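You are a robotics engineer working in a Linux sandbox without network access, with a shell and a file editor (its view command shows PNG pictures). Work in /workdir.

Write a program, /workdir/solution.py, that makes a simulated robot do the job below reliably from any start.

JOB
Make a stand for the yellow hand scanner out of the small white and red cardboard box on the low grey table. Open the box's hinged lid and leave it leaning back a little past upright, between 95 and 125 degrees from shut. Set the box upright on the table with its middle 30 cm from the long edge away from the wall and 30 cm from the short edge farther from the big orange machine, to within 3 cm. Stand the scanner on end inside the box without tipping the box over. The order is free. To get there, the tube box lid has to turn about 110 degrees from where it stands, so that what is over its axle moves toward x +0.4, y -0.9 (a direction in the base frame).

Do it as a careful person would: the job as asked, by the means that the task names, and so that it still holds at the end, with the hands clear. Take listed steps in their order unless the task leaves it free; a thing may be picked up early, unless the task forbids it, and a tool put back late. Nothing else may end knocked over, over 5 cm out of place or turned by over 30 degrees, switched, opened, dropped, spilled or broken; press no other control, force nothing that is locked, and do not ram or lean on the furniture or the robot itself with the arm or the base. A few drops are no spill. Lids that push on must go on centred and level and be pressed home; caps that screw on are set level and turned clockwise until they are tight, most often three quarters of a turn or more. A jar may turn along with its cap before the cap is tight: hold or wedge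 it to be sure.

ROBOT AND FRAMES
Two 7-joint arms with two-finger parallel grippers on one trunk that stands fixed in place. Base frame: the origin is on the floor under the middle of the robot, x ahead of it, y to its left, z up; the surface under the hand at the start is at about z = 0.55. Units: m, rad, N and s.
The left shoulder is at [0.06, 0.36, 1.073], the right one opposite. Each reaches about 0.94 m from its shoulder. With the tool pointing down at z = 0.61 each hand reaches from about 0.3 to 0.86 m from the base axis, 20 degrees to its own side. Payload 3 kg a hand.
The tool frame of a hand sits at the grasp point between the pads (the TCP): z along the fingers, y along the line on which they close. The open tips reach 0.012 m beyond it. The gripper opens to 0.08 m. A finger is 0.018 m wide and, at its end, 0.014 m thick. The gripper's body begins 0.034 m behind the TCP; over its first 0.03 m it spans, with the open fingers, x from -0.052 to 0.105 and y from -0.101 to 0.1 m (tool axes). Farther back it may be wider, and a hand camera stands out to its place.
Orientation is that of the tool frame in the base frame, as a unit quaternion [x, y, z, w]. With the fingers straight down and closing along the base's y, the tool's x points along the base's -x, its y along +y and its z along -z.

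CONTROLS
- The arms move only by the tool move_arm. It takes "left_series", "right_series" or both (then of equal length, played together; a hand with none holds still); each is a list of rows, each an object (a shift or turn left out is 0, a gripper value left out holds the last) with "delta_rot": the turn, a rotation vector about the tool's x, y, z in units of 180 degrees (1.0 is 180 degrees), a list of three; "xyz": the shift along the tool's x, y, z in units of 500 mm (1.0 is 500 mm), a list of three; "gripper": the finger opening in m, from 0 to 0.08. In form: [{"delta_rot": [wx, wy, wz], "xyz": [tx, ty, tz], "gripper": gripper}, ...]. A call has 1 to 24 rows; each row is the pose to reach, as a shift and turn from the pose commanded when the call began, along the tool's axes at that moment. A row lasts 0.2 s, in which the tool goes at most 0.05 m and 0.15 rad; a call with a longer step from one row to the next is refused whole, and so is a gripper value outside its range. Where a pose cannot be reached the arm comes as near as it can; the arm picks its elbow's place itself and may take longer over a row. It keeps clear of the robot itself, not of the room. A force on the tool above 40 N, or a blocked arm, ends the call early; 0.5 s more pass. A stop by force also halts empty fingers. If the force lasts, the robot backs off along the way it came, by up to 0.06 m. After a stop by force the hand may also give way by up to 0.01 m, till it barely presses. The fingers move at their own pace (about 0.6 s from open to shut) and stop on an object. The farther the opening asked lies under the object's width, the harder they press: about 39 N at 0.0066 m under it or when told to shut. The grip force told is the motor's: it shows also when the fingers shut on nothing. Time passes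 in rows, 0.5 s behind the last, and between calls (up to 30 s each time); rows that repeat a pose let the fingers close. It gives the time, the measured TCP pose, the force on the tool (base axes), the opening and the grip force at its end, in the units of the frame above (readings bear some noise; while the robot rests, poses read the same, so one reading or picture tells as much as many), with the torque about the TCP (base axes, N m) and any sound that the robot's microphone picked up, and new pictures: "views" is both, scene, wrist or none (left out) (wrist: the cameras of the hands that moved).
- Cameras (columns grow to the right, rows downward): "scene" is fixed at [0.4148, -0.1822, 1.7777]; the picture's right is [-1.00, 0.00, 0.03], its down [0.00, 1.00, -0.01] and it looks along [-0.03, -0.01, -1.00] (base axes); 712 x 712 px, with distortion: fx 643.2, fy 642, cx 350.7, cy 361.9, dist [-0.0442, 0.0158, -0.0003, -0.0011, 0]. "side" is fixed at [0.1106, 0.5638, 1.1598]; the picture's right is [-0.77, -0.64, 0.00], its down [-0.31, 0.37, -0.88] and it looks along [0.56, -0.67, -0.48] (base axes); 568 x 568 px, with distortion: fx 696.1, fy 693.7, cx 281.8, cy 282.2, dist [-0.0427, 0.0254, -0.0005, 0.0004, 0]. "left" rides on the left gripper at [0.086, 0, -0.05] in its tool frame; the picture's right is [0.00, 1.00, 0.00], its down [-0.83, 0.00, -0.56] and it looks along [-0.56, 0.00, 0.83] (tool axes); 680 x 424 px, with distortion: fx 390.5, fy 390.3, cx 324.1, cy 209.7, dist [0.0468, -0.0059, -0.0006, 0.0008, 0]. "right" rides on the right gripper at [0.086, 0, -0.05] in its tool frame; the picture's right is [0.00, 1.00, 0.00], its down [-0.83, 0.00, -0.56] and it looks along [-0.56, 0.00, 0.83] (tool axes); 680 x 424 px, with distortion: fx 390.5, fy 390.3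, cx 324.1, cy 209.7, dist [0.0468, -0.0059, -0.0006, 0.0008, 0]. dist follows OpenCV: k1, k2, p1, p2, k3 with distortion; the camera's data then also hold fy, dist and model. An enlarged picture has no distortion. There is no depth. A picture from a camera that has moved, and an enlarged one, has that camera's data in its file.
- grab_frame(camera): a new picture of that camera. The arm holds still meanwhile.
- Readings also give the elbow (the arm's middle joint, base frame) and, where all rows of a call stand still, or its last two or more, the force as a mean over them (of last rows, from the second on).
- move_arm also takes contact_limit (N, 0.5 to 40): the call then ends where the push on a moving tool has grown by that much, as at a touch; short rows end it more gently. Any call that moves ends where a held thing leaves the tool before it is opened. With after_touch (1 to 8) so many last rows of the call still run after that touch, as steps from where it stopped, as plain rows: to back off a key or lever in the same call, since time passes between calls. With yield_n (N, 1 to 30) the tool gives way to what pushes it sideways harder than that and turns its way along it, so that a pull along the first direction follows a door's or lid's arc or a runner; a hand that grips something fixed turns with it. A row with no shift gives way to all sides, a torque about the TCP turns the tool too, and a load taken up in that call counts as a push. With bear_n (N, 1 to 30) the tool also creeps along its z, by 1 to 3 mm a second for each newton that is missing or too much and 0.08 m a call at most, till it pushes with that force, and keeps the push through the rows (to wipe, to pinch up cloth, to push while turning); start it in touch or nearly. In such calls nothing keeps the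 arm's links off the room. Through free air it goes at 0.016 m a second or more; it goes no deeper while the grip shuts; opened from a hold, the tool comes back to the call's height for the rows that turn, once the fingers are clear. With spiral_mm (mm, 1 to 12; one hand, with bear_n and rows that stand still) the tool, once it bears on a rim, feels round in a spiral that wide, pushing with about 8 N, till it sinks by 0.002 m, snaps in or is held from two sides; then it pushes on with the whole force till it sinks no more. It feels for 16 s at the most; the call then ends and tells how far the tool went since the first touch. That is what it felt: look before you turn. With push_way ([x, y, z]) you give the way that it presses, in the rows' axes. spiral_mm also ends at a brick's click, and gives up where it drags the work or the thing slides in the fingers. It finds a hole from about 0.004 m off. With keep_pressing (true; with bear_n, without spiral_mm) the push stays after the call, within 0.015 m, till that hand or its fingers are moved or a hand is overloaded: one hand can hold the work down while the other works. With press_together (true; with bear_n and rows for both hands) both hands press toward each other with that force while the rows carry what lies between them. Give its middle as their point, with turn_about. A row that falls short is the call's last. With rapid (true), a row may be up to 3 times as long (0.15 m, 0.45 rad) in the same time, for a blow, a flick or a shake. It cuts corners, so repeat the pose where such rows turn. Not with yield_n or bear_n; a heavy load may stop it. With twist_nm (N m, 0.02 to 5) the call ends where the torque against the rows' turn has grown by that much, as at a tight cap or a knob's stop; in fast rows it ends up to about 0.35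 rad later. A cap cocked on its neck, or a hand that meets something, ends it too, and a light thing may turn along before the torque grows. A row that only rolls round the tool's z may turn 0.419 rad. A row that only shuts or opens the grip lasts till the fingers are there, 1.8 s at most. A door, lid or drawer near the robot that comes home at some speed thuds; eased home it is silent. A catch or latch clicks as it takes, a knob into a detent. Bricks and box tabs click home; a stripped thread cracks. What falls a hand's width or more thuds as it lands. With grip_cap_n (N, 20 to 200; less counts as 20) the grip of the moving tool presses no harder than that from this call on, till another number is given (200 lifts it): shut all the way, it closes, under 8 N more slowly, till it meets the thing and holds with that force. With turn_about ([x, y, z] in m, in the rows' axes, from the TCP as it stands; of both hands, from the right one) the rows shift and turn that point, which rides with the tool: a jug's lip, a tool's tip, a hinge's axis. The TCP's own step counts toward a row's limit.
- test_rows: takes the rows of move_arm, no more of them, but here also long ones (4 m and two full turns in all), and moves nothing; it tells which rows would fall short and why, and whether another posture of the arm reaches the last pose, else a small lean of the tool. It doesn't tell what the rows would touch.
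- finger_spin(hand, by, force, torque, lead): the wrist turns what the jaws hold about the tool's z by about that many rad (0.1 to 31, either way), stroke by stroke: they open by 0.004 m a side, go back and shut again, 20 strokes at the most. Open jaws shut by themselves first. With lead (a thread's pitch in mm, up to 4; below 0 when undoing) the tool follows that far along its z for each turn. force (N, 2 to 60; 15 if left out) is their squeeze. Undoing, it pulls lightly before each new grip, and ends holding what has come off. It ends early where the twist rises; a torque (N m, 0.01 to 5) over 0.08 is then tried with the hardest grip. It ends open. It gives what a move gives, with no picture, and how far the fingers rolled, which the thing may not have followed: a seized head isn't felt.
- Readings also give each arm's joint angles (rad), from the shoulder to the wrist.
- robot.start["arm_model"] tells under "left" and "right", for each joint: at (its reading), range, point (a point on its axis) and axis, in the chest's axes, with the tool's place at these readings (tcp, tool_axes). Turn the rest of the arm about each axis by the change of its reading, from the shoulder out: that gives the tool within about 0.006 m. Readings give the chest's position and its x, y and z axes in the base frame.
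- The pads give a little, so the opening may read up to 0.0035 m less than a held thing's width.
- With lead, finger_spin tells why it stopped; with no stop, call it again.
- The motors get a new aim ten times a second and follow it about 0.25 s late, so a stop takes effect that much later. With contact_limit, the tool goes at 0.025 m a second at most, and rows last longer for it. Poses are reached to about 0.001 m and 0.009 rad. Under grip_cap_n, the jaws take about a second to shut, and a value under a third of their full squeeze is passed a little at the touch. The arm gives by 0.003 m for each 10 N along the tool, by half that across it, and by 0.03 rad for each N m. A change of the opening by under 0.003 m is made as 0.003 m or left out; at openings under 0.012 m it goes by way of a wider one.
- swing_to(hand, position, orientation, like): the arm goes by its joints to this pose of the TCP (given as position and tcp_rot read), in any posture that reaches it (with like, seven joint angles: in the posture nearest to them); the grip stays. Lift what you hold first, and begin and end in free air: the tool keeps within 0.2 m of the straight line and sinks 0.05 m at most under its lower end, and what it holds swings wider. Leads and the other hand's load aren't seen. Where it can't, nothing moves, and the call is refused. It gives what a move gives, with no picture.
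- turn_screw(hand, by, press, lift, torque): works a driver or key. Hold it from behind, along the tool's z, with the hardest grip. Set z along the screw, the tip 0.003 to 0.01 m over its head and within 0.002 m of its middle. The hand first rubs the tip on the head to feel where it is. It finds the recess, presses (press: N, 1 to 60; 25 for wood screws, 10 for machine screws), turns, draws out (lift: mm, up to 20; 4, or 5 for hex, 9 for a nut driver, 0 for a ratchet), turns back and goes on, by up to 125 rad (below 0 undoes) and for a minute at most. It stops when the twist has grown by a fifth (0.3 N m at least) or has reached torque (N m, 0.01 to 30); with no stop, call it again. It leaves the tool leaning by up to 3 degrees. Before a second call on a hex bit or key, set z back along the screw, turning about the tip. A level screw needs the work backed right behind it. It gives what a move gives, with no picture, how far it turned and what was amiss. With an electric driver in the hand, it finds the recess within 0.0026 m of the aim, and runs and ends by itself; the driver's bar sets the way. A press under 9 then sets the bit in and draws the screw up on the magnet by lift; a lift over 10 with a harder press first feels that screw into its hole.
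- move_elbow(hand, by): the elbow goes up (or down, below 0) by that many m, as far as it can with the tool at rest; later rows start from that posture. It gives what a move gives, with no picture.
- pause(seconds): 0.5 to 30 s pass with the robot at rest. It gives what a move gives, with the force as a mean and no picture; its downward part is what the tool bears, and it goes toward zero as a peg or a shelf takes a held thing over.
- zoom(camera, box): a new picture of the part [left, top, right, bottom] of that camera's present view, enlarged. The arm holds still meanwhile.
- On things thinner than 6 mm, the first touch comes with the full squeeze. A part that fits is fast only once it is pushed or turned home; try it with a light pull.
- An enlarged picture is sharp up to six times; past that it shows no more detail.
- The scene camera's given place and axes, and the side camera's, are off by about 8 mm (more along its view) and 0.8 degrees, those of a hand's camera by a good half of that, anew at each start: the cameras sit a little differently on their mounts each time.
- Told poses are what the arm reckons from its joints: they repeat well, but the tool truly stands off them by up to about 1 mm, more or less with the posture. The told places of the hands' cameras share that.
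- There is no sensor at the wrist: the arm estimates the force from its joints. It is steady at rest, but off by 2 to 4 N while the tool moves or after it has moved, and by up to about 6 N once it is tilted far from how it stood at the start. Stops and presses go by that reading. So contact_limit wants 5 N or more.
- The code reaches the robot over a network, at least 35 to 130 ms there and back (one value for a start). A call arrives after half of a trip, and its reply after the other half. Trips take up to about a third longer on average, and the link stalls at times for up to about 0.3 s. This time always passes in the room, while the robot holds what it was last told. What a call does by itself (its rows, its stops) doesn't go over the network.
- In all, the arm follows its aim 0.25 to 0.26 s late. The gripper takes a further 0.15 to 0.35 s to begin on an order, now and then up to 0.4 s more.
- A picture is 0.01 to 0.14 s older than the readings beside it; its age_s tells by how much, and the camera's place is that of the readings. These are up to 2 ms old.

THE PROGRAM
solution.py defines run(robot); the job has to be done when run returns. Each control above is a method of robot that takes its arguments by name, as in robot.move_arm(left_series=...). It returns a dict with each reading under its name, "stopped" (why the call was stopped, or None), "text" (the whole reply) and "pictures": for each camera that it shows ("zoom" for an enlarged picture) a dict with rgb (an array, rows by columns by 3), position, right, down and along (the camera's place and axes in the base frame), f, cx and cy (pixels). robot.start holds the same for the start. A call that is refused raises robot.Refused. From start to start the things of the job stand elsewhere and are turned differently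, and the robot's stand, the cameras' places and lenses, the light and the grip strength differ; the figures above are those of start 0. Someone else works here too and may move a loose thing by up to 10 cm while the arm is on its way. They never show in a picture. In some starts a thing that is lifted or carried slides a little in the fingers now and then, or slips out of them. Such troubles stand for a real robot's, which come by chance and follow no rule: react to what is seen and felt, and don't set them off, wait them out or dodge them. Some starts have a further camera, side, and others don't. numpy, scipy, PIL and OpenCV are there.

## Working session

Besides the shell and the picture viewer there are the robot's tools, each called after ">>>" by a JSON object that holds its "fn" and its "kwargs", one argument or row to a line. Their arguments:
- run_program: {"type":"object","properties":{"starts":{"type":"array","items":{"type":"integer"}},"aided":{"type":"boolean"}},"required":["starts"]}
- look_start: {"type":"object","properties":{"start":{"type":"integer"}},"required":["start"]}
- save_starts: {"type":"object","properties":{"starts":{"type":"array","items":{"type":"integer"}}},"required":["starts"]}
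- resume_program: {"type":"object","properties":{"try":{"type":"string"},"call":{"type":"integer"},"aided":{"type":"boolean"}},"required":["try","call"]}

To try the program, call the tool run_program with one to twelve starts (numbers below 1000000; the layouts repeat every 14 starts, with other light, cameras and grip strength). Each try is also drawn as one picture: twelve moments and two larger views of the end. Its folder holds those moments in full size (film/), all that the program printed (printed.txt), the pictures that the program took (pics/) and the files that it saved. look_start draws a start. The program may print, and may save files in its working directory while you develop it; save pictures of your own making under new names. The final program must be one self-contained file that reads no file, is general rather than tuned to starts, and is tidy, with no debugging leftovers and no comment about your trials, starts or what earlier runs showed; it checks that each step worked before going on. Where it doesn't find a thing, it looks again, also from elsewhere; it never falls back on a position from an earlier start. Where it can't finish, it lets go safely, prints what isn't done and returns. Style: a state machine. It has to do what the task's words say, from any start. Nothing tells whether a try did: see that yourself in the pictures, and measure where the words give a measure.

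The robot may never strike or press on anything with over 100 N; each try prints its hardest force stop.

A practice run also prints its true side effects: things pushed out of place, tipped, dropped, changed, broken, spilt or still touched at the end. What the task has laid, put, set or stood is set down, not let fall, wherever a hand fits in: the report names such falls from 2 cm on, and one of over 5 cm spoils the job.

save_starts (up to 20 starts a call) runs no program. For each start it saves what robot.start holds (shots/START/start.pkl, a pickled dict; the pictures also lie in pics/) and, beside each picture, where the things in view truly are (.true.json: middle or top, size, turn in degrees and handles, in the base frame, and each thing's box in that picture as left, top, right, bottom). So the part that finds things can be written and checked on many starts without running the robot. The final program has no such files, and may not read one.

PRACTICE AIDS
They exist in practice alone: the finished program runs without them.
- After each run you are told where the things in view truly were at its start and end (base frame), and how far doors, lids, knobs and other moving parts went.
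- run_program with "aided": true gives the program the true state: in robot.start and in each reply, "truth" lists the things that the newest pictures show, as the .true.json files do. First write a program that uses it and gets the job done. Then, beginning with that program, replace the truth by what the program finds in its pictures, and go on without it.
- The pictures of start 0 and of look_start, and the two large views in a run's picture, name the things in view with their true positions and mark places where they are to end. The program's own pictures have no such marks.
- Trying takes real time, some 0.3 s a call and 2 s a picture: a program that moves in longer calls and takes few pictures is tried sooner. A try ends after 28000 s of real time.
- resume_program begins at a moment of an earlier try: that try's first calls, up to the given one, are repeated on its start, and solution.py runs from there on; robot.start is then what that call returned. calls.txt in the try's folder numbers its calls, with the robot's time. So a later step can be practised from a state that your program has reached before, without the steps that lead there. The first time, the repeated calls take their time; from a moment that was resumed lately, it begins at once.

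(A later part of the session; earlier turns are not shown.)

```bash
cd /workdir && cat src/f_kin.py src/g_routes.py dev/debug.py dev/ev.sh dev/sc.sh
```

```text
# --------------------------------------------------------------------------
# Reach and room
# --------------------------------------------------------------------------

# Balls that cover the right arm with all joints at 0: link, place from the shoulder, radius.
LINK_BALLS = np.array([
    (2, 0, 0, 0.2, 0.07), (3, 0.083, 0.045, 0.316, 0.07), (3, 0.083, -0.045, 0.316, 0.07),
    (3, 0.01, 0, 0.41, 0.07), (4, 0, 0.01, 0.49, 0.07), (4, 0, 0.07, 0.57, 0.055),
    (4, 0, 0.085, 0.635, 0.055), (4, 0, 0.075, 0.7, 0.065), (5, 0, 0, 0.7, 0.07),
    (5, -0.088, 0, 0.668, 0.06), (5, -0.088, 0, 0.73, 0.06), (6, -0.088, 0, 0.78, 0.05),
    (6, -0.088, 0.06, 0.785, 0.035), (6, -0.088, -0.06, 0.785, 0.035)])
# Balls in the tool's axes: the gripper's body with its camera, and the open fingers.
HAND_BALLS = np.array([(0, y, -0.06, 0.029) for y in (-0.078, -0.04, 0, 0.04, 0.078)]
                      + [(0.089, 0, -0.055, 0.024), (0.05, 0, -0.065, 0.018),
                         (-0.038, 0, -0.066, 0.022)])
FINGER_BALLS = np.array([(0, y, z, 0.01) for y in (-0.045, 0.045) for z in (0.002, -0.02)])
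NO_BALLS = np.zeros((0, 4))
FINGER_TIP = 0.012
WRIST_FOLD = 2.5


def matrix(pose):
    return np.vstack([np.column_stack([pose.R, pose.p]), [0, 0, 0, 1]])


class Chain:
    """An arm's kinematics; the methods take many postures at once."""

    def __init__(self, start, hand):
        model = start["arm_model"][hand]
        chest = Pose(np.array(start["chest position"]), np.array(start["chest axes"]).T)
        self.at = np.array(model["at"])
        self.low, self.high = np.array(model["range"]).T
        self.high[5] = WRIST_FOLD
        self.points = chest.carry(model["point"])
        self.axes = np.array([unit(chest.R @ axis) for axis in model["axis"]])
        self.twists = np.zeros((7, 4, 4))
        self.twists[:, :3, :3] = np.cross(np.eye(3), self.axes[:, None])
        self.twists[:, :3, 3] = np.cross(self.points, self.axes)
        tool = chest @ Pose(np.array(model["tcp"]), np.array(model["tool_axes"]).T)
        self.tool = matrix(Pose(tool.p, turn(turn_vector(tool.R))))
        self.ball_links = LINK_BALLS[:, 0].astype(int)
        straight = self.points[0] + LINK_BALLS[:, 1:4] * [1, -1 if hand == "left" else 1, 1]
        undo = np.linalg.inv(self.links(np.zeros((1, 7)))[0, self.ball_links])
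        self.ball_places = undo[..., :3] @ straight[..., None] + undo[..., 3:]
        self.random = np.random.default_rng(0)
        self.seeds = self.random.uniform([-0.8, 0, -1, 1, -1.2, 0, -3.4],
                                         [1.5, 1.2, 1, 2.6, 1.2, 1.8, 1.9], (32, 7))

    def links(self, postures):
        angles = (postures - self.at)[..., None, None]
        frames = (np.eye(4) + np.sin(angles) * self.twists
                  + (1 - np.cos(angles)) * (self.twists @ self.twists))
        for j in range(1, 7):
            frames[:, j] = frames[:, j - 1] @ frames[:, j]
        return frames

    def pose(self, posture):
        tool = self.links(posture[None])[0, 6] @ self.tool
        return Pose(tool[:3, 3], tool[:3, :3])

    def step(self, postures, pose):
        """The postures after the least joint motion toward the pose, and how far off they were."""
        frames = self.links(postures)
        tool = frames[:, 6] @ self.tool
        axes = (frames[..., :3, :3] @ self.axes[..., None])[..., 0]
        points = (frames[..., :3, :3] @ self.points[..., None])[..., 0] + frames[..., :3, 3]
        slopes = np.concatenate([np.cross(axes, tool[:, None, :3, 3] - points), axes], 2)
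        twist = np.cross(tool[:, :3, :3].swapaxes(1, 2), pose.R.T).sum(1) / 2
        errors = np.hstack([pose.p - tool[:, :3, 3], twist])
        normal = slopes.swapaxes(1, 2) @ slopes + 1e-4 * np.eye(6)
        change = (slopes @ np.linalg.solve(normal, errors[..., None]))[..., 0]
        change /= np.maximum(1, np.abs(change).max(1, keepdims=True) / 0.5)
        return postures + change, np.abs(tool - matrix(pose)).max((1, 2))

    def postures(self, pose, present):
        """Various postures that reach the pose."""
        postures = np.vstack([present, self.seeds])
        for _ in range(24):
            postures, miss = self.step(postures, pose)
            postures = np.clip(postures, self.low + 0.1, self.high - 0.1)
        return postures[miss < 0.001]

    def balls(self, postures, on_tool):
        """For each posture the arm's balls and these in the tool's axes, as rows x, y, z, radius."""
        frames = self.links(postures)
        tool = frames[:, 6] @ self.tool
        places = np.concatenate([(frames[:, self.ball_links] @ self.ball_places)[..., :3, 0],
                                 on_tool[:, :3] @ tool[:, :3, :3].swapaxes(1, 2)
                                 + tool[:, None, :3, 3]], 1)
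        radii = np.append(LINK_BALLS[:, 4], on_tool[:, 3])
        return np.dstack([places, np.broadcast_to(radii, places.shape[:2])])


def block(frame, low, high):
    """An obstacle between two corners in that frame: its middle's pose, half sizes and rounding."""
    low, high = np.array(low, float), np.array(high, float)
    return Pose(frame.carry((low + high) / 2), frame.R), (high - low) / 2, 0.0


def clearance(balls, obstacles):
    """How far each ball is from the nearest obstacle."""
    each = [np.linalg.norm(np.maximum(np.abs(pose.local(balls[..., :3])) - half, 0), axis=-1) - radius
            for pose, half, radius in obstacles]
    return np.min(each, axis=0) - balls[..., 3]


BASE = Pose(np.zeros(3), np.eye(3))
AHEAD = Pose(np.array([0.3, 0.2, TABLE_Z]), np.eye(3))
TABLE_TOP = block(BASE, (-2, -2, 0), (2, 2, TABLE_Z))
TRAVEL_FLOOR = block(BASE, (-2, -2, 0), (2, 2, TRAVEL_Z))


def inland(table, points):
    """How far the points lie inside the table's edges."""
    x, y, _ = np.moveaxis(table.local(points), -1, 0)
    return np.min([x, -y, TABLE_DEPTH - x], axis=0)


def furniture(table):
    """The wall, the cartons on the table's end by the machine, and the robot's own stand."""
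    return [block(table, (TABLE_DEPTH - 0.015, -2, -1), (2, 2, 2)),
            block(table, (0.405, -1.2, 0), (TABLE_DEPTH, -0.58, 0.38)),
            block(table, (0.405, -1.2, 0.38), (TABLE_DEPTH, -0.555, 0.59)),
            block(table.nudged([0.12, -0.655, 0, 0, 0, -12 * DEG]), (-0.09, -0.125, 0), (0.09, 0.125, 0.08)),
            block(BASE, (-0.3, -0.6, 0), (0.17, 0.6, 0.75)),
            *(block(BASE, (-0.1, y - 0.08, 0), (0.14, y + 0.08, 1.1)) for y in (-0.36, 0.36))]


def box_blocks(box):
    """The four walls and the lid."""
    x, y = BOX_DEPTH / 2, BOX_WIDTH / 2
    walls = [((x, -y), (x, y)), ((-x, -y), (-x, y)), ((-x, y), (x, y)), ((-x, -y), (x, -y))]
    return ([block(box.foot, (*a, 0), (*b, BOX_HEIGHT)) for a, b in walls]
            + [block(box.lid_at(box.lid), (0, -y, 0), (LID_LENGTH, y, CARD))])


def scanner_blocks(scanner):
    return [block(scanner, points.min(0), points.max(0)) for points in (HANDLE, HEAD)]


BOX_BALLS = np.array([(x, y, 0.03, 0.04) for x in (-0.028, 0.028) for y in (-0.028, 0.028)]
                     + [(-0.08, y, 0.17, 0.035) for y in (-0.035, 0.035)])
SCANNER_BALLS = np.array([(x, 0, -0.003, 0.02) for x in (-0.062, -0.035, -0.008, 0.02)]
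                         + [(0.062, y, 0, 0.021) for y in (-0.014, 0.014)])


def carried(pose, balls):
    return np.column_stack([pose.carry(balls[:, :3]), balls[:, 3]])


def gaps(poses, balls, obstacles):
    """For each pose of the tool, how near these balls on it come to an obstacle."""
    return clearance(np.array([carried(pose, balls) for pose in poses]), obstacles).min(1)


def fill(start, poses, step, swing):
    """Poses from the start through the given ones, at most `step` m and `swing` rad apart."""
    filled = []
    for a, b in zip([start, *poses], poses):
        spin = turn_vector(a.R.T @ b.R)
        n = int(max(np.linalg.norm(b.p - a.p) / step, np.linalg.norm(spin) / swing)) + 1
        filled += [Pose(a.p + (b.p - a.p) * k / n, a.R @ turn(spin * k / n)) for k in range(1, n + 1)]
    return filled


def raised(pose, load=NO_BALLS):
    """Straight above the pose, with the hand and its load higher than the things on the table."""
    balls = carried(pose, np.vstack([HAND_BALLS, FINGER_BALLS, load]))
    return pose.shifted(UP * max(TRAVEL_Z + 0.02 - (balls[:, 2] - balls[:, 3]).min(), 0))


def retreat(pose, away):
    """The way out from the pose: first by the shift `away`, then up."""
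    return [pose.shifted(away), raised(pose.shifted(away))]


@dataclass
class Route:
    """The tool's poses for one deed, and the shift that frees the hand after it.

    `load` covers what the hand holds during the work, in the tool's axes.
    """

    approach: list
    work: list = field(default_factory=list)
    away: np.ndarray = None
    load: np.ndarray = field(default_factory=NO_BALLS.copy)


def rate_route(chain, present, route, obstacles):
    """The cost of the best posture to begin the route in, and that posture; infinite if none does."""
    poses = route.approach[:1] + fill(route.approach[0], route.approach[1:], 0.03, 0.15)
    loaded = fill(poses[-1], route.work, 0.015, 0.15)
    poses += loaded
    if route.away is not None:
        poses += fill(poses[-1], retreat(poses[-1], route.away), 0.03, 0.15)
    tight = min(gaps(poses, HAND_BALLS, [TABLE_TOP, *obstacles]).min(),
                gaps(poses, FINGER_BALLS, obstacles).min())
    if len(route.load):
        # A load that is close to something already may stay as close, but come no closer.
        gap = gaps(loaded, route.load, obstacles)
        tight = min(tight, gap.min() + max(0.008 - gap[0], 0))
    if tight < 0.004:
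        return np.inf, None
    trail = chain.postures(poses[0], present)[None]
    for pose in poses[1:]:
        postures, miss = chain.step(chain.step(trail[-1], pose)[0], pose)
        sound = (miss < 0.03) & (np.minimum(postures - chain.low, chain.high - postures).min(1) > 0.05)
        trail = np.concatenate([trail, postures[None]])[:, sound]
        if not sound.any():
            break
    if not trail.size:
        return np.inf, None
    room = clearance(chain.balls(trail.reshape(-1, 7), NO_BALLS), [TABLE_TOP, *obstacles])
    room = room.reshape(*trail.shape[:2], -1).min((0, 2))
    slack = np.minimum(trail - chain.low, chain.high - trail).min((0, 2))
    jerk = np.abs(np.diff(trail, axis=0)).max((0, 2), initial=0)
    cost = (np.where(room > 0.004, 40 * np.maximum(0.04 - room, 0), np.inf)
            + 40 * max(0.015 - tight, 0) + 4 * np.maximum(0.4 - slack, 0)
            + 3 * np.maximum(jerk - 0.25, 0) + 3 * np.maximum(0.8 - trail[..., 3].min(0), 0)
            + 0.15 * np.mean(trail[..., 2] ** 2 + 0.5 * trail[..., 4] ** 2, axis=0)
            + 0.05 * np.linalg.norm(trail[0] - present, axis=1))
    return cost.min(), trail[0, cost.argmin()]


def joint_way(chain, start, end, obstacles, load, table):
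    """Postures that lead clear of the obstacles from start to end, or None.

    A load keeps over the table if it can, in case it slips out of the fingers.
    """
    on_tool = np.vstack([HAND_BALLS, FINGER_BALLS, load])

    def measures(postures):
        balls = chain.balls(postures, on_tool)
        over = inland(table, balls[:, -len(load):, :3]).min() if len(load) else 1.0
        return np.array([clearance(balls, [obstacle]).min() for obstacle in obstacles]), over

    least_room, least_over = measures(np.array([start, end]))
    spreads = np.linspace(0, 0.7, 200)[:, None]
    vias = np.clip((start + end) / 2 + spreads * chain.random.normal(size=(200, 7)),
                   chain.low + 0.1, chain.high - 0.1)
    best, best_over = None, -np.inf
    for via in vias:
        room, over = measures(np.vstack([np.linspace(start, via, 15), np.linspace(via, end, 15)]))
        if over > best_over and np.all(room > np.minimum(least_room, 0.02) - 0.004):
            best, best_over = via, over
            if over > min(least_over, 0.06) - 0.01:
                break
    if best is None:
        return None
    return [posture for a, b in ((start, best), (best, end))
            for posture in np.linspace(a, b, int(np.abs(b - a).max() / 0.8) + 2)[1:]]


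# --------------------------------------------------------------------------
# Routes
# --------------------------------------------------------------------------

# The fingertip's distance from the hinge over the lid's angle: it begins at the lip and slides in.
LID_ARC = (np.array([-5, 0, 10, 25, 55, 90]) * DEG, (0.106, 0.106, 0.1045, 0.101, 0.099, 0.093))

# Where the fingers can pinch a wall, in the box's axes, and on which side the camera then is.
PINCHES = [((0.012, BOX_WIDTH / 2 - CARD / 2), 0), ((0.012, CARD / 2 - BOX_WIDTH / 2), 0),
           ((BOX_DEPTH / 2 - CARD / 2, 0), np.pi / 2), ((BOX_DEPTH / 2 - CARD / 2, 0), -np.pi / 2)]


def tool_axes(side, lean):
    """Fingers down with the camera on that side, then their tips leaning toward it."""
    return turn(UP * side) @ np.diag([1.0, -1.0, -1.0]) @ turn([0, lean, 0])


def looking(camera, target, distance, side, lean, aside=0.0):
    """The tool's pose in which its camera looks at the target, or that far beside it."""
    axes = tool_axes(side, lean)
    place = target - axes @ (distance * camera.R[:, 2] + camera.p + [0, aside, 0])
    return raised(Pose(place, axes))


def lid_route(box, tilt, camera_in_front):
    """The fingertips get under the lid's lip, or behind a lid too far open, and swing it."""
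    opening = box.lid < LID_GOAL
    axes = (tool_axes(box.facing, -tilt) if camera_in_front
            else tool_axes(box.facing + np.pi, tilt))
    tip = axes @ [0.009 if opening != camera_in_front else -0.009, 0, 0.005]

    def at(angle, radius):
        return Pose(box.lid_at(angle).carry([radius, 0, 0]) - tip, axes)

    if box.lid < 10 * DEG:
        first = -5 * DEG
        beside = at(first, BOX_DEPTH + 0.02)
        approach = [beside.shifted(UP * 0.06), beside]
    else:
        first = box.lid + (-14 if opening else 14) * DEG
        approach = [at(first, LID_LENGTH + 0.06), at(first, LID_LENGTH + 0.02)]
    last = LID_GOAL + 0.04 * (LID_GOAL - box.lid)  # The light box gives way a little.
    angles = np.linspace(first, last, int(abs(last - first) / (5 * DEG)) + 2)
    return Route([raised(approach[0]), *approach], [at(a, np.interp(a, *LID_ARC)) for a in angles],
                 heading(box.facing) * (0.025 if opening else -0.025))


def drag_route(box, place, side, lean):
    """Press on the shut lid with the open fingertips and slide the box to the place."""
    press = Pose(box.foot.p + UP * (BOX_HEIGHT + CARD + FINGER_TIP), tool_axes(side, lean))
    hover = press.shifted(UP * (0.012 + LID_LENGTH * np.sin(box.lid)))
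    return Route([raised(hover), hover, press], [press.shifted(place - box.foot.p)],
                 np.zeros(3), carried(press.inverse() @ box.foot, BOX_BALLS[:4]))


def box_route(box, place, spin, pinch, lift):
    """Pinch a wall from above, carry the box low over the table to the place and turn it."""
    grasp = Pose(np.array([*pinch[0], BOX_HEIGHT - 0.012]), tool_axes(pinch[1], 0))
    change = np.array([place[0] - box.x, place[1] - box.y, spin, 0])
    low = [box.plus(change * share).foot @ grasp for share in np.linspace(0, 1, 13)]
    return Route([raised(low[0]), low[0].shifted(UP * 0.035), low[0]],
                 [pose.shifted(UP * lift) for pose in low] + low[-1:],
                 np.zeros(3), carried(grasp.inverse(), BOX_BALLS))


def scanner_grasp(roll, tilt):
    """The tool in the scanner's axes: on the handle's end, leaning toward the head."""
    return (Pose(HANDLE_MIDDLE * [0, 0, 1], turn([roll, 0, 0]))
            @ Pose(np.array([0.025 - SCANNER_LENGTH / 2, 0, 0.002]), tool_axes(0, tilt)))


def pick_route(scanner, box, grasp):
    """Come onto the handle's end and lift the scanner off the table, or out of the box."""
    pick = scanner @ grasp
    hover = pick.shifted(0.02 * UP - 0.035 * pick.R[:, 2])
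    lifted = pick.shifted(UP * (BOX_HEIGHT + 0.035 if holds(box, scanner) else 0.04))
    return Route([raised(hover), hover, pick], [lifted], None, carried(grasp.inverse(), SCANNER_BALLS))


def placed(grasp, place, side, pitch):
    """The held scanner at the place, lying (pitch 0) or on its head, the camera on that side."""
    axes = tool_axes(side, np.arcsin(grasp.R[0, 2]) - pitch) @ grasp.R.T
    return resting(axes, place).shifted(UP * (place[2] - TABLE_Z))


def stand_route(box, grasp, forward, side):
    """Bring the scanner over the rim from the box's front and lower it onto its head."""
    side += box.facing
    down = placed(grasp, box.foot.carry([forward, 0, CARD]), side, np.pi / 2) @ grasp
    over = down.shifted(UP * (BOX_HEIGHT + 0.02))
    return Route([over.shifted(heading(side) * 0.07)], [over, down],
                 -0.05 * down.R[:, 2], carried(grasp.inverse(), SCANNER_BALLS))


def lay_route(grasp, place, side):
    """Lay the scanner on the table from above."""
    down = placed(grasp, place, side, 0.0) @ grasp
    load = carried(grasp.inverse(), SCANNER_BALLS)
    return Route([raised(down, load)], [down], -0.03 * down.R[:, 2], load)




# ======== development only ========
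import time as _time, pickle as _pickle
np.set_printoptions(precision=4, suppress=True, linewidth=200)
_T = {}
_LOG = open('trace.txt', 'w', buffering=1); _print = print
def print(*a):
    _print(*a, file=_LOG)
    if not str(a[0]).startswith(' '): _print(*a)
_VIEWS = []
def _fmt(v):
    if isinstance(v, Box): return f"Box({v.x:.4f},{v.y:.4f},f={wrap(v.facing)/DEG:.1f},lid={v.lid/DEG:.1f})"
    if isinstance(v, Pose): return f"Pose({v.p},x={np.round(v.R[:,0],3)},z={np.round(v.R[:,2],2)})"
    if isinstance(v, Plan): return f"Plan({v.cost:.2f},{v.arm and v.arm.hand},q={v.posture if v.posture is None else np.round(v.posture,2)},{[_fmt(o) for o in v.option]})"
    if isinstance(v, View): return "view"
    if isinstance(v, float): return f"{v:.3f}"
    return str(v)
def _truth():
    out = ''
    b, l, s = _T.get('tube box'), _T.get('tube box lid'), _T.get('hand scanner')
    if b: out += f" TRUE box {b['centre']} f={wrap((b['yaw']-90)*DEG)/DEG:.0f} tilt {b['tilt']} lid {l and l.get('now')}"
    if s: out += f" sc {s['centre']} yaw {s['yaw']} tilt {s['tilt']}"
    return out
class _Robot:
    def __init__(self, robot): self._r = robot; self.start = robot.start; self.Refused = robot.Refused; self.n = 0
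    def __getattr__(self, name):
        f = getattr(self._r, name)
        def call(**kw):
            self.n += 1
            r = f(**kw)
            if r.get('truth'):
                for t in r['truth']: _T[t['name']] = t
            if r.get('stopped'): print('     call', self.n, name, 'STOPPED', r['stopped'])
            if name == 'swing_to':
                d = np.array(r[kw['hand'] + '_joint angles']) - kw['like']
                if np.abs(d).max() > 0.3: print('     call', self.n, 'swing off like', np.round(d, 2))
            if name == 'grab_frame':
                _VIEWS.append((self.n, kw['camera'], r['pictures'][kw['camera']], dict(_T), [(a.hand, a.pose.p, a.pose.R, a.mount) for a in _JOB[0].arms]))
            self.t = r.get('time') or self.__dict__.get('t')
            for line in r.get('text', '').split('\n'):
                if 'sound' in line.lower() or 'thud' in line.lower(): print('     call', self.n, line[:200])
            return r
        return call
_JOB = []
def _trace(name, show):
    f = getattr(Job, name)
    def g(self, *a, **k):
        t = _time.time()
        if not _JOB: _JOB.append(self)
        try: r = f(self, *a, **k)
        except Setback as e:
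            print(f"  [{self.robot.n}] {name} raised {e}"); raise
        print(f"  [{self.robot.n} t={self.robot.__dict__.get('t')}] {name} -> {_fmt(r)} {show(self, *a)} ({_time.time()-t:.1f}s)")
        return r
    setattr(Job, name, g)
_box = lambda j, *a: _fmt(j.box) + _truth()
_sc = lambda j, *a: _fmt(j.scanner) + _truth()
_SKIP = ()
def _g(j):
    return 'none' if j.grasp is None else f"grasp p={j.grasp.p} tilt={np.arcsin(j.grasp.R[0,2])/DEG:.1f} w={j.arm.width} " + _fmt(j.scanner) + _truth()
_SHOW = dict(spot_box=lambda j, v: f'm={print_match(v, j.box):.2f} ' + _box(j), view_scanner=_sc, calibrate=lambda j: f"{j.arm.hand} {j.arm.mount} " + _box(j),
             measure_edges=lambda j: f"goal {j.goal} yaw {azimuth(j.table.R[:,0])/DEG:.1f}", check_grasp=_g,
             choose=lambda j: _fmt(j.plan), set_down=lambda j, *a: _fmt(j.scanner),
             survey=lambda j: _fmt(j.table) + _fmt(j.box) + _fmt(j.scanner))
for _s in State:
    if hasattr(Job, _s.name.lower()): _SHOW.setdefault(_s.name.lower(), lambda j: '')
for _n, _s in _SHOW.items(): _trace(_n, _s)
def _spy(name, show):
    f = globals()[name]
    def g(*a, **k):
        r = f(*a, **k); print('      ', name, show(r, *a)); return r
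    globals()[name] = g
_spy('likeness', lambda r, *a: _fmt(r if r is None else float(r)))
_spy('best_scanner', lambda r, s, g, m: f"{len(s)} views, {len(g)} guesses: {r[1]:.3f} {_fmt(r[0])}")
_spy('fit_mount', lambda r, v, b: [round(float(print_match(x, r[1])), 2) for x in v])
_spy('find_held_scanner', lambda r, v, e: f"{r[1]:.2f} dp {np.round(1000*e.local(r[0].p),1)} pitch {turn_vector(e.R.T@r[0].R)[1]/DEG:.1f} true dp {_T.get('hand scanner') and np.round(1000*e.local(_T['hand scanner']['centre']),1)} nominal tilt {np.arccos(e.R[2,2])/DEG:.0f}")
_spy('find_table', lambda r, *a: f"seen {r[1]:.2f}")
_spy('find_box', lambda r, *a: f"{_fmt(r[0])} {r[1]:.2f}")
_run = run
def run(robot):
    try: _run(_Robot(robot))
    finally: _pickle.dump(_VIEWS, open('views.pkl', 'wb'))
#!/bin/sh
# short account of runs
for d in "$@"; do echo "== $d"; f=$d/trace.txt; [ -f $f ] || f=$d/printed.txt
grep -E "raised|STOPPED|likeness|-> False|open_lid ->|move_box ->|choose ->|thud|swing off|pick_scanner ->|lay_scanner|Not done|drag" $f | grep -v "changed by as much" | sed -E 's/,q=\[[^]]*\]//; s/Pose\([^)]*\)//; s/ sc \[.*//; s/^ +//; s/State\.//; s/ t=[0-9.]+//' | cut -c1-150 | awk '/^likeness/{printf "L%s ",$2; next}{print}'
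done
#!/bin/sh
# scanner part of a trace
awk '/choose -> State.PICK/{on=1} on' $1/trace.txt | grep -E "held|raised|STOPPED|choose|set_down|view_scanner|1 guesses|thud|check_grasp" | sed -E 's/,q=\[[^]]*\]//; s/TRUE box [^s]*sc/TRUE/; s/^ +//; s/State\.//; s/ t=[0-9.]+//; s/-> None //; s/: the force on the tool changed.*//; s/grasp p=.*TRUE/TRUE/; s/,z=\[[^]]*\]//g; s/ \([0-9.]+s\)//; s/find_held_scanner/held/' | cut -c1-${3:-170} | head -${2:-30}
```

>>> {"fn": "run_program", "kwargs": {
  "starts": [4,6,7,9],
  "aided": true
}}

```text
start 4: the program ran to its end; ended at 211 s after 121 calls; force stops 0; side effects: none; picture: runs/012_start4/film.png
truly, at the start (base frame, m): tube box lid middle [0.641, -0.252, 0.646], turned to -0.0 degrees (shut 0.0, open 150.0); tube box middle [0.642, -0.253, 0.597], turned -130.0 degrees; low table top [0.55, -0.28, 0.55], turned -180.0 degrees; hand scanner middle [0.378, 0.068, 0.568], turned 47.0 degrees; banded blank bundle middle [0.739, -0.537, 0.966], turned -87.0 degrees; banded blank bundle middle [0.731, -0.539, 1.03], turned -88.0 degrees; banded blank bundle middle [0.739, -0.563, 0.902], turned -94.0 degrees; banded blank bundle middle [0.738, -0.557, 0.838], turned -92.0 degrees; banded blank bundle middle [0.735, -0.533, 1.094], turned -87.0 degrees; banded blank bundle middle [0.73, -0.567, 0.774], turned -90.0 degrees; banded blank bundle middle [0.74, -0.558, 0.71], turned -90.0 degrees; banded blank bundle middle [0.37, -0.505, 0.587], turned -102.0 degrees; banded blank bundle middle [0.729, -0.56, 0.646], turned -93.0 degrees; scanner button middle [0.381, 0.072, 0.582], slid to -0.0 (shut 0.0, open 0.003)
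truly, at the end (base frame, m): tube box lid middle [0.587, -0.084, 0.697], turned to 110.1 degrees (shut 0.0, open 150.0); tube box middle [0.553, -0.15, 0.597], turned -27.0 degrees; low table top [0.55, -0.28, 0.55], turned -180.0 degrees; hand scanner middle [0.548, -0.161, 0.632], turned -118.0 degrees; tubebox top [0.553, -0.15, 0.553], turned -27.0 degrees; banded blank bundle middle [0.731, -0.539, 1.03], turned -88.0 degrees; banded blank bundle middle [0.739, -0.537, 0.966], turned -87.0 degrees; banded blank bundle middle [0.735, -0.533, 1.094], turned -87.0 degrees; banded blank bundle middle [0.739, -0.563, 0.902], turned -94.0 degrees; banded blank bundle middle [0.738, -0.557, 0.838], turned -92.0 degrees; banded blank bundle middle [0.73, -0.567, 0.774], turned -90.0 degrees; banded blank bundle middle [0.37, -0.505, 0.587], turned -102.0 degrees
truly, parts that move: tube box lid turns from 0 (shut) to 150 (open) degrees: -0 at the start, -0 to 110.1 on the way, 110.1 at the end; scanner button slides from 0 (shut) to 3 (open) mm: -0 at the start, -0 to -0 on the way, -0 at the end
Setback in OPEN_LID: the box has been moved
Done: the scanner stands in the open box, and the box is at its place.

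start 6: the program ran to its end; ended at 172 s after 101 calls; force stops 0; side effects: none; picture: runs/012_start6/film.png
truly, at the start (base frame, m): tube box lid middle [0.609, -0.228, 0.646], turned to -0.0 degrees (shut 0.0, open 150.0); tube box middle [0.609, -0.227, 0.597], turned -16.0 degrees; low table top [0.6, -0.18, 0.55], turned -180.0 degrees; hand scanner middle [0.418, 0.028, 0.568], turned -105.0 degrees; banded blank bundle middle [0.789, -0.437, 0.966], turned -87.0 degrees; banded blank bundle middle [0.789, -0.463, 0.902], turned -94.0 degrees; banded blank bundle middle [0.781, -0.439, 1.03], turned -88.0 degrees; banded blank bundle middle [0.788, -0.457, 0.838], turned -92.0 degrees; banded blank bundle middle [0.42, -0.405, 0.587], turned -102.0 degrees; banded blank bundle middle [0.78, -0.467, 0.774], turned -90.0 degrees; banded blank bundle middle [0.785, -0.433, 1.094], turned -87.0 degrees; scanner button middle [0.417, 0.023, 0.582], slid to -0.0 (shut 0.0, open 0.003); banded blank bundle middle [0.79, -0.458, 0.71], turned -90.0 degrees; banded blank bundle middle [0.779, -0.46, 0.646], turned -93.0 degrees
truly, at the end (base frame, m): tube box lid middle [0.626, 0.016, 0.697], turned to 110.5 degrees (shut 0.0, open 150.0); tube box middle [0.6, -0.054, 0.597], turned -20.0 degrees; low table top [0.6, -0.18, 0.55], turned -180.0 degrees; hand scanner middle [0.595, -0.065, 0.632], turned -109.0 degrees; tubebox top [0.6, -0.054, 0.553], turned -20.0 degrees; banded blank bundle middle [0.781, -0.439, 1.03], turned -88.0 degrees; banded blank bundle middle [0.789, -0.437, 0.966], turned -87.0 degrees; banded blank bundle middle [0.785, -0.433, 1.094], turned -87.0 degrees; banded blank bundle middle [0.789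, -0.463, 0.902], turned -94.0 degrees; banded blank bundle middle [0.4, -0.825, 0.745], turned -176.0 degrees; banded blank bundle middle [0.788, -0.457, 0.838], turned -92.0 degrees; banded blank bundle middle [0.42, -0.405, 0.587], turned -102.0 degrees; banded blank bundle middle [0.78, -0.467, 0.774], turned -90.0 degrees
truly, parts that move: tube box lid turns from 0 (shut) to 150 (open) degrees: -0 at the start, -0 to 110.5 on the way, 110.5 at the end; scanner button slides from 0 (shut) to 3 (open) mm: -0 at the start, -0 to -0 on the way, -0 at the end
Done: the scanner stands in the open box, and the box is at its place.

start 7: the program ran to its end; ended at 210 s after 129 calls; force stops 0; side effects: none; picture: runs/012_start7/film.png
truly, at the start (base frame, m): tube box lid middle [0.387, -0.028, 0.646], turned to -0.0 degrees (shut 0.0, open 150.0); tube box middle [0.387, -0.029, 0.597], turned 178.0 degrees; low table top [0.6, -0.18, 0.55], turned -180.0 degrees; hand scanner middle [0.53, 0.138, 0.568], turned 75.0 degrees; scanner button middle [0.531, 0.143, 0.582], slid to -0.0 (shut 0.0, open 0.003); banded blank bundle middle [0.42, -0.405, 0.587], turned -102.0 degrees; banded blank bundle middle [0.789, -0.437, 0.966], turned -87.0 degrees; banded blank bundle middle [0.789, -0.463, 0.902], turned -94.0 degrees; banded blank bundle middle [0.788, -0.457, 0.838], turned -92.0 degrees; banded blank bundle middle [0.781, -0.439, 1.03], turned -88.0 degrees; banded blank bundle middle [0.78, -0.467, 0.774], turned -90.0 degrees; banded blank bundle middle [0.785, -0.433, 1.094], turned -87.0 degrees; banded blank bundle middle [0.79, -0.458, 0.71], turned -90.0 degrees
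truly, at the end (base frame, m): tube box lid middle [0.616, -0.121, 0.697], turned to 109.2 degrees (shut 0.0, open 150.0); tube box middle [0.599, -0.05, 0.597], turned -167.0 degrees; low table top [0.6, -0.18, 0.55], turned -180.0 degrees; hand scanner middle [0.592, -0.033, 0.632], turned 101.0 degrees; tubebox top [0.599, -0.05, 0.553], turned -167.0 degrees; banded blank bundle middle [0.781, -0.439, 1.03], turned -88.0 degrees; tube filler air valve middle [0.28, -0.865, 0.934], turned to 90.0 degrees (shut 0.0, open 90.0); banded blank bundle middle [0.789, -0.437, 0.966], turned -87.0 degrees; banded blank bundle middle [0.785, -0.433, 1.094], turned -87.0 degrees; banded blank bundle middle [0.789, -0.463, 0.902], turned -94.0 degrees; banded blank bundle middle [0.4, -0.825, 0.745], turned -176.0 degrees; banded blank bundle middle [0.788, -0.457, 0.838], turned -92.0 degrees; banded blank bundle middle [0.42, -0.405, 0.587], turned -102.0 degrees; banded blank bundle middle [0.78, -0.467, 0.774], turned -90.0 degrees
truly, parts that move: tube box lid turns from 0 (shut) to 150 (open) degrees: -0 at the start, -0 to 109.2 on the way, 109.2 at the end; scanner button slides from 0 (shut) to 3 (open) mm: -0 at the start, -0 to -0 on the way, -0 at the end; tube filler air valve turns from 0 (shut) to 90 (open) degrees: 90 at the start, 90 to 90 on the way, 90 at the end
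Done: the scanner stands in the open box, and the box is at its place.

start 9: the program ran to its end; ended at 172 s after 104 calls; force stops 0; side effects: none; picture: runs/012_start9/film.png
truly, at the start (base frame, m): tube box lid middle [0.427, -0.17, 0.646], turned to -0.0 degrees (shut 0.0, open 150.0); tube box middle [0.427, -0.169, 0.597], turned -8.0 degrees; low table top [0.6, -0.23, 0.55], turned -180.0 degrees; hand scanner middle [0.362, 0.041, 0.568], turned 7.0 degrees; banded blank bundle middle [0.42, -0.455, 0.587], turned -102.0 degrees; banded blank bundle middle [0.789, -0.487, 0.966], turned -87.0 degrees; banded blank bundle middle [0.781, -0.489, 1.03], turned -88.0 degrees; banded blank bundle middle [0.789, -0.513, 0.902], turned -94.0 degrees; banded blank bundle middle [0.788, -0.507, 0.838], turned -92.0 degrees; banded blank bundle middle [0.785, -0.483, 1.094], turned -87.0 degrees; banded blank bundle middle [0.78, -0.517, 0.774], turned -90.0 degrees; scanner button middle [0.367, 0.042, 0.582], slid to -0.0 (shut 0.0, open 0.003); banded blank bundle middle [0.79, -0.508, 0.71], turned -90.0 degrees
truly, at the end (base frame, m): tube box lid middle [0.624, -0.042, 0.697], turned to 108.3 degrees (shut 0.0, open 150.0); tube box middle [0.594, -0.108, 0.597], turned -24.0 degrees; low table top [0.6, -0.23, 0.55], turned -180.0 degrees; hand scanner middle [0.585, -0.125, 0.632], turned -112.0 degrees; tubebox top [0.594, -0.108, 0.553], turned -24.0 degrees; banded blank bundle middle [0.781, -0.489, 1.03], turned -88.0 degrees; banded blank bundle middle [0.789, -0.487, 0.966], turned -87.0 degrees; banded blank bundle middle [0.785, -0.483, 1.094], turned -87.0 degrees; banded blank bundle middle [0.789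, -0.513, 0.902], turned -94.0 degrees; banded blank bundle middle [0.42, -0.455, 0.587], turned -102.0 degrees; banded blank bundle middle [0.788, -0.507, 0.838], turned -92.0 degrees; tube filler air valve middle [0.28, -0.915, 0.934], turned to 90.0 degrees (shut 0.0, open 90.0); banded blank bundle middle [0.78, -0.517, 0.774], turned -90.0 degrees
truly, parts that move: tube box lid turns from 0 (shut) to 150 (open) degrees: -0 at the start, -0 to 108.3 on the way, 108.3 at the end; scanner button slides from 0 (shut) to 3 (open) mm: -0 at the start, -0 to -0 on the way, -0 at the end; tube filler air valve turns from 0 (shut) to 90 (open) degrees: 90 at the start, 90 to 90 on the way, 90 at the end
Done: the scanner stands in the open box, and the box is at its place.
```

View /workdir/runs/012_start4/film.png

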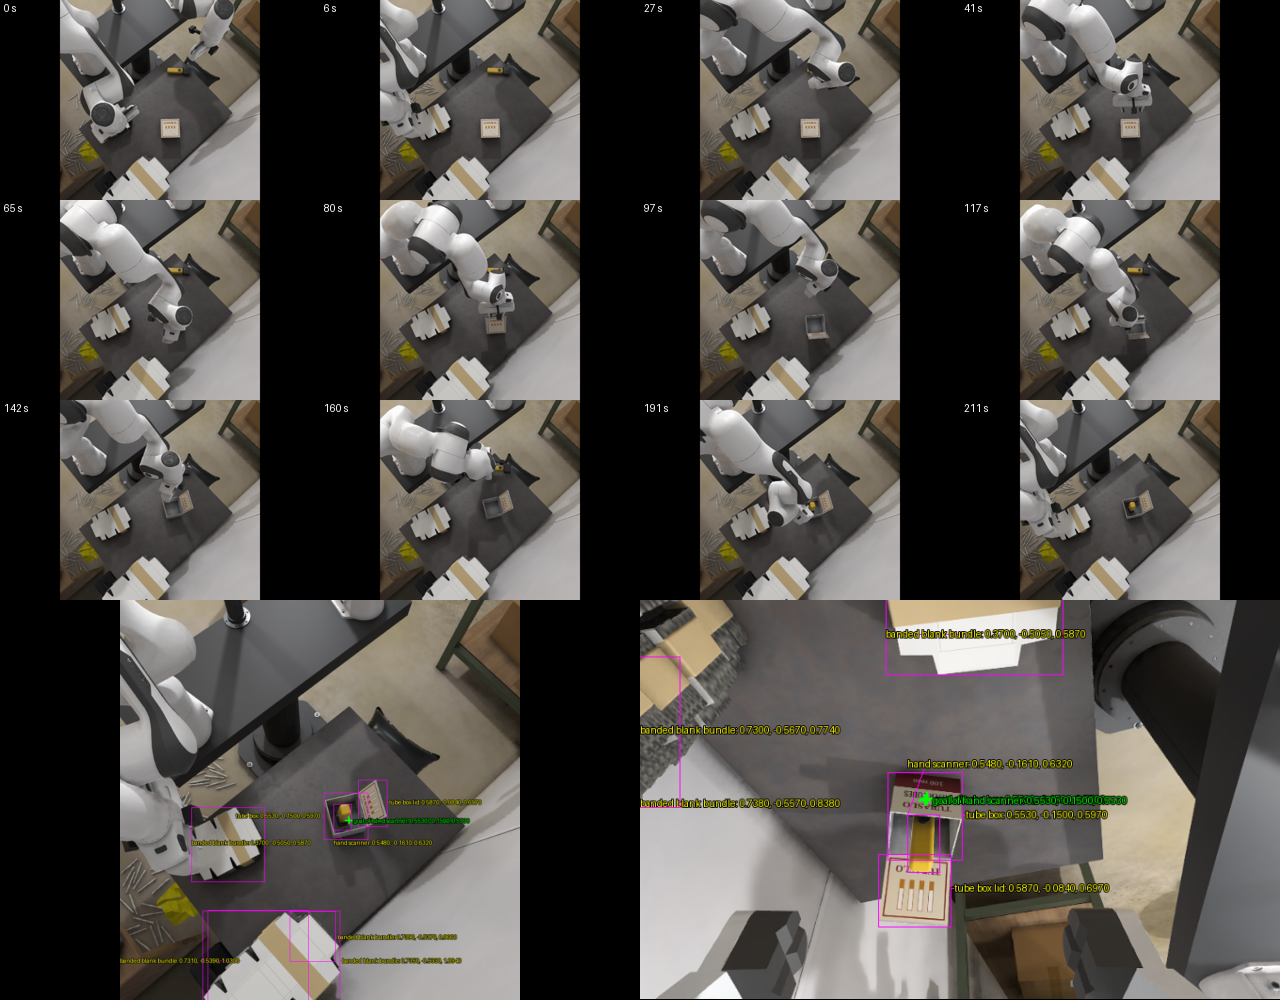

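```bash
cd /workdir && dev/ev.sh runs/012_start* ; for s in 4 6 7 9; do echo == $s; dev/sc.sh runs/012_start$s 14 140; done
```

```text
== runs/012_start4
[3] choose -> INSPECT Plan(0.62,right,['0.698', 'False']) (0.3s)
[22] choose -> OPEN_LID Plan(0.28,right,['0.698', 'False']) (0.3s)
[26] open_lid raised the box has been moved
[36] choose -> OPEN_LID Plan(0.27,right,['0.698', 'False']) (0.2s)
L0.925 L0.897 [47] open_lid -> INSPECT  (25.5s)
[56] choose -> MOVE_BOX Plan(1.72,right,['[ 0.553 -0.15   0.55 ]', '1.740', '((0.012, 0.05475), 0)', '0.010']) (7.7s)
L0.991 L0.845 [69] move_box -> INSPECT  (32.0s)
[76] choose -> PICK_SCANNER Plan(1.25,right,['']) (1.9s)
[86] pick_scanner -> STAND_SCANNER  (11.0s)
L0.968 L0.932 [116] choose -> CLEAR_HANDS Plan(1.25,right,['']) (0.0s)
L0.993 == runs/012_start6
[3] choose -> INSPECT Plan(1.71,right,['0.698', 'False']) (0.7s)
[22] choose -> OPEN_LID Plan(1.26,right,['0.698', 'False']) (0.3s)
L0.991 L0.955 [33] open_lid -> INSPECT  (20.0s)
[40] choose -> MOVE_BOX Plan(1.14,right,['[ 0.5995 -0.0527  0.55  ]', '-0.081', '((0.012, -0.05475), 0)', '0.010']) (10.4s)
L0.984 L0.842 [53] move_box -> INSPECT  (28.6s)
[60] choose -> PICK_SCANNER Plan(0.85,right,['']) (2.2s)
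[68] pick_scanner -> STAND_SCANNER  (11.0s)
L0.979 L0.971 [96] choose -> CLEAR_HANDS Plan(0.85,right,['']) (0.0s)
L0.970 == runs/012_start7
[3] choose -> INSPECT Plan(0.45,right,['0.698', 'False']) (0.2s)
[22] choose -> OPEN_LID Plan(0.11,right,['0.698', 'False']) (0.1s)
L0.991 LNone [33] open_lid -> INSPECT  (20.0s)
[44] choose -> MOVE_BOX Plan(2.39,right,['[ 0.5993 -0.0508  0.55  ]', '0.257', '((0.05275, 0), -1.5707963267948966)', '0.010']) (2.3s)
L0.994 L0.930 [57] move_box -> INSPECT  (23.0s)
[70] choose -> INSPECT Plan(2.01,left,['']) (7.0s)
[90] choose -> PICK_SCANNER Plan(1.42,left,['']) (1.0s)
[98] pick_scanner -> STAND_SCANNER  (9.9s)
L0.968 L0.969 [126] choose -> CLEAR_HANDS Plan(1.42,left,['']) (0.0s)
L0.966 == runs/012_start9
[3] choose -> INSPECT Plan(1.15,right,['0.524', 'False']) (0.3s)
[22] choose -> OPEN_LID Plan(0.78,right,['0.524', 'False']) (0.3s)
L0.991 L0.878 [33] open_lid -> INSPECT  (19.9s)
[42] choose -> MOVE_BOX Plan(1.85,right,['[ 0.5974 -0.1006  0.55  ]', '-0.272', '((0.012, 0.05475), 0)', '0.010']) (5.1s)
L0.999 L0.995 [55] move_box -> INSPECT  (25.0s)
[62] choose -> PICK_SCANNER Plan(1.57,right,['']) (0.9s)
[70] pick_scanner -> STAND_SCANNER  (11.0s)
L0.957 L0.883 [99] choose -> CLEAR_HANDS Plan(1.57,right,['']) (0.0s)
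L0.985 == 4
[76] choose -> PICK_SCANNER Plan(1.25,right,['Pose([-0.055  0.    -0.001],x=[0.927 0.    0.375])'])
best_scanner 1 views, 1 guesses: 0.968 Pose([0.3784 0.0686 0.568 ],x=[0.682 0.731 0.   ])
held 0.97 dp [ 1.2  0.9 -1.3] pitch 0.0 true dp [-0.1  1.4  0.4] nominal tilt 0
[86] check_grasp -> 0.000 TRUE [0.378, 0.068, 0.608] yaw 47.0 tilt 0
held 0.88 dp [ 0.6  0.8 -3.6] pitch 0.0 true dp [-0.8 -0.1 -0.8] nominal tilt 90
[94] check_grasp -> 0.000 TRUE [0.516, -0.224, 0.749] yaw 65.0 tilt 91
held 0.93 dp [ 0.7  0.7 -3.3] pitch 0.0 true dp [-0.2  0.4 -1. ] nominal tilt 90
[97] check_grasp -> 0.000 TRUE [0.548, -0.162, 0.748] yaw 66.0 tilt 91
call 100 move_arm STOPPED stopped in row 13 (right hand)
[102] set_down Pose([ 0.5478 -0.1628  0.6323],x=[ 0.001  0.003 -1.   ])
[112] view_scanner Pose([ 0.5485 -0.1603  0.6314],x=[ 0.003  0.021 -1.   ]) TRUE [0.548, -0.161, 0.632] yaw -118.0 tilt 90
[116] choose -> CLEAR_HANDS Plan(1.25,right,['Pose([-0.055  0.    -0.001],x=[0.927 0.    0.375])'])
== 6
[60] choose -> PICK_SCANNER Plan(0.85,right,['Pose([-0.055  0.    -0.001],x=[0.927 0.    0.375])'])
best_scanner 1 views, 1 guesses: 0.996 Pose([0.4171 0.0278 0.568 ],x=[-0.262 -0.965  0.   ])
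held 0.97 dp [-0.  -1.2 -2. ] pitch 0.0 true dp [-0.7 -0.7 -0.1] nominal tilt 0
[68] check_grasp -> 0.000 TRUE [0.418, 0.029, 0.608] yaw -105.0 tilt 0
held 0.90 dp [-0.2 -1.5 -3.2] pitch 0.0 true dp [-0.4  0.1 -0.7] nominal tilt 90
[74] check_grasp -> 0.000 TRUE [0.571, -0.13, 0.748] yaw 147.0 tilt 90
held 0.92 dp [-0.3 -1.7 -3. ] pitch 0.0 true dp [-0.5 -0.  -0.2] nominal tilt 90
[77] check_grasp -> 0.000 TRUE [0.595, -0.065, 0.748] yaw 149.0 tilt 90
call 80 move_arm STOPPED stopped in row 13 (right hand)
[82] set_down Pose([ 0.5951 -0.0645  0.6322],x=[-0.001 -0.002 -1.   ])
[92] view_scanner Pose([ 0.5954 -0.0626  0.6323],x=[ 0.006  0.022 -1.   ]) TRUE [0.595, -0.065, 0.632] yaw -109.0 tilt 90
[96] choose -> CLEAR_HANDS Plan(0.85,right,['Pose([-0.055  0.    -0.001],x=[0.927 0.    0.375])'])
== 7
[90] choose -> PICK_SCANNER Plan(1.42,left,['Pose([-0.055  0.    -0.001],x=[0.99  0.    0.139])'])
best_scanner 1 views, 1 guesses: 0.967 Pose([0.5274 0.136  0.568 ],x=[0.248 0.969 0.   ])
held 0.98 dp [-4.6  1.2  2.1] pitch 0.0 true dp [-1.2 -0.1  0.1] nominal tilt 0
[98] check_grasp -> 0.000 TRUE [0.53, 0.138, 0.608] yaw 75.0 tilt 0
held 0.93 dp [-3.8  1.9  1.6] pitch 0.0 true dp [-0.3 -0.1 -0.4] nominal tilt 90
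[104] check_grasp -> 0.000 TRUE [0.576, 0.036, 0.748] yaw -76.0 tilt 90
held 0.91 dp [-3.8  1.9  1.8] pitch 0.0 true dp [-0.7  0.1 -0.3] nominal tilt 90
[107] check_grasp -> 0.000 TRUE [0.593, -0.032, 0.748] yaw -77.0 tilt 90
call 110 move_arm STOPPED stopped in row 13 (left hand)
[112] set_down Pose([ 0.593  -0.0326  0.6317],x=[-0.002  0.    -1.   ])
[122] view_scanner Pose([ 0.5911 -0.0317  0.6334],x=[-0.005  0.013 -1.   ]) TRUE [0.592, -0.033, 0.632] yaw 101.0 tilt 90
[126] choose -> CLEAR_HANDS Plan(1.42,left,['Pose([-0.055  0.    -0.001],x=[0.99  0.    0.139])'])
== 9
[62] choose -> PICK_SCANNER Plan(1.57,right,['Pose([-0.055  0.    -0.001],x=[0.966 0.    0.259])'])
best_scanner 1 views, 1 guesses: 0.971 Pose([0.362  0.0407 0.568 ],x=[0.992 0.125 0.   ])
held 0.97 dp [-0.9 -0.7 -1.1] pitch 0.0 true dp [-1.2 -0.6 -0.1] nominal tilt 0
[70] check_grasp -> 0.000 TRUE [0.362, 0.041, 0.608] yaw 7.0 tilt 0
held 0.91 dp [-1.7 -1.4 -2.3] pitch 0.0 true dp [-1.4 -0.1  0.1] nominal tilt 90
[77] check_grasp -> 0.000 TRUE [0.556, -0.19, 0.749] yaw 114.0 tilt 90
held 0.90 dp [-1.9 -0.8 -2.7] pitch 0.0 true dp [-1.3  0.8 -0.9] nominal tilt 90
[80] check_grasp -> 0.000 TRUE [0.586, -0.125, 0.749] yaw 129.0 tilt 90
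call 83 move_arm STOPPED stopped in row 13 (right hand)
[85] set_down Pose([ 0.5851 -0.1255  0.6313],x=[-0.001 -0.002 -1.   ])
[95] view_scanner Pose([ 0.5832 -0.123   0.6328],x=[-0.024  0.019 -1.   ]) TRUE [0.585, -0.125, 0.632] yaw -112.0 tilt 90
[99] choose -> CLEAR_HANDS Plan(1.57,right,['Pose([-0.055  0.    -0.001],x=[0.966 0.    0.259])'])
```

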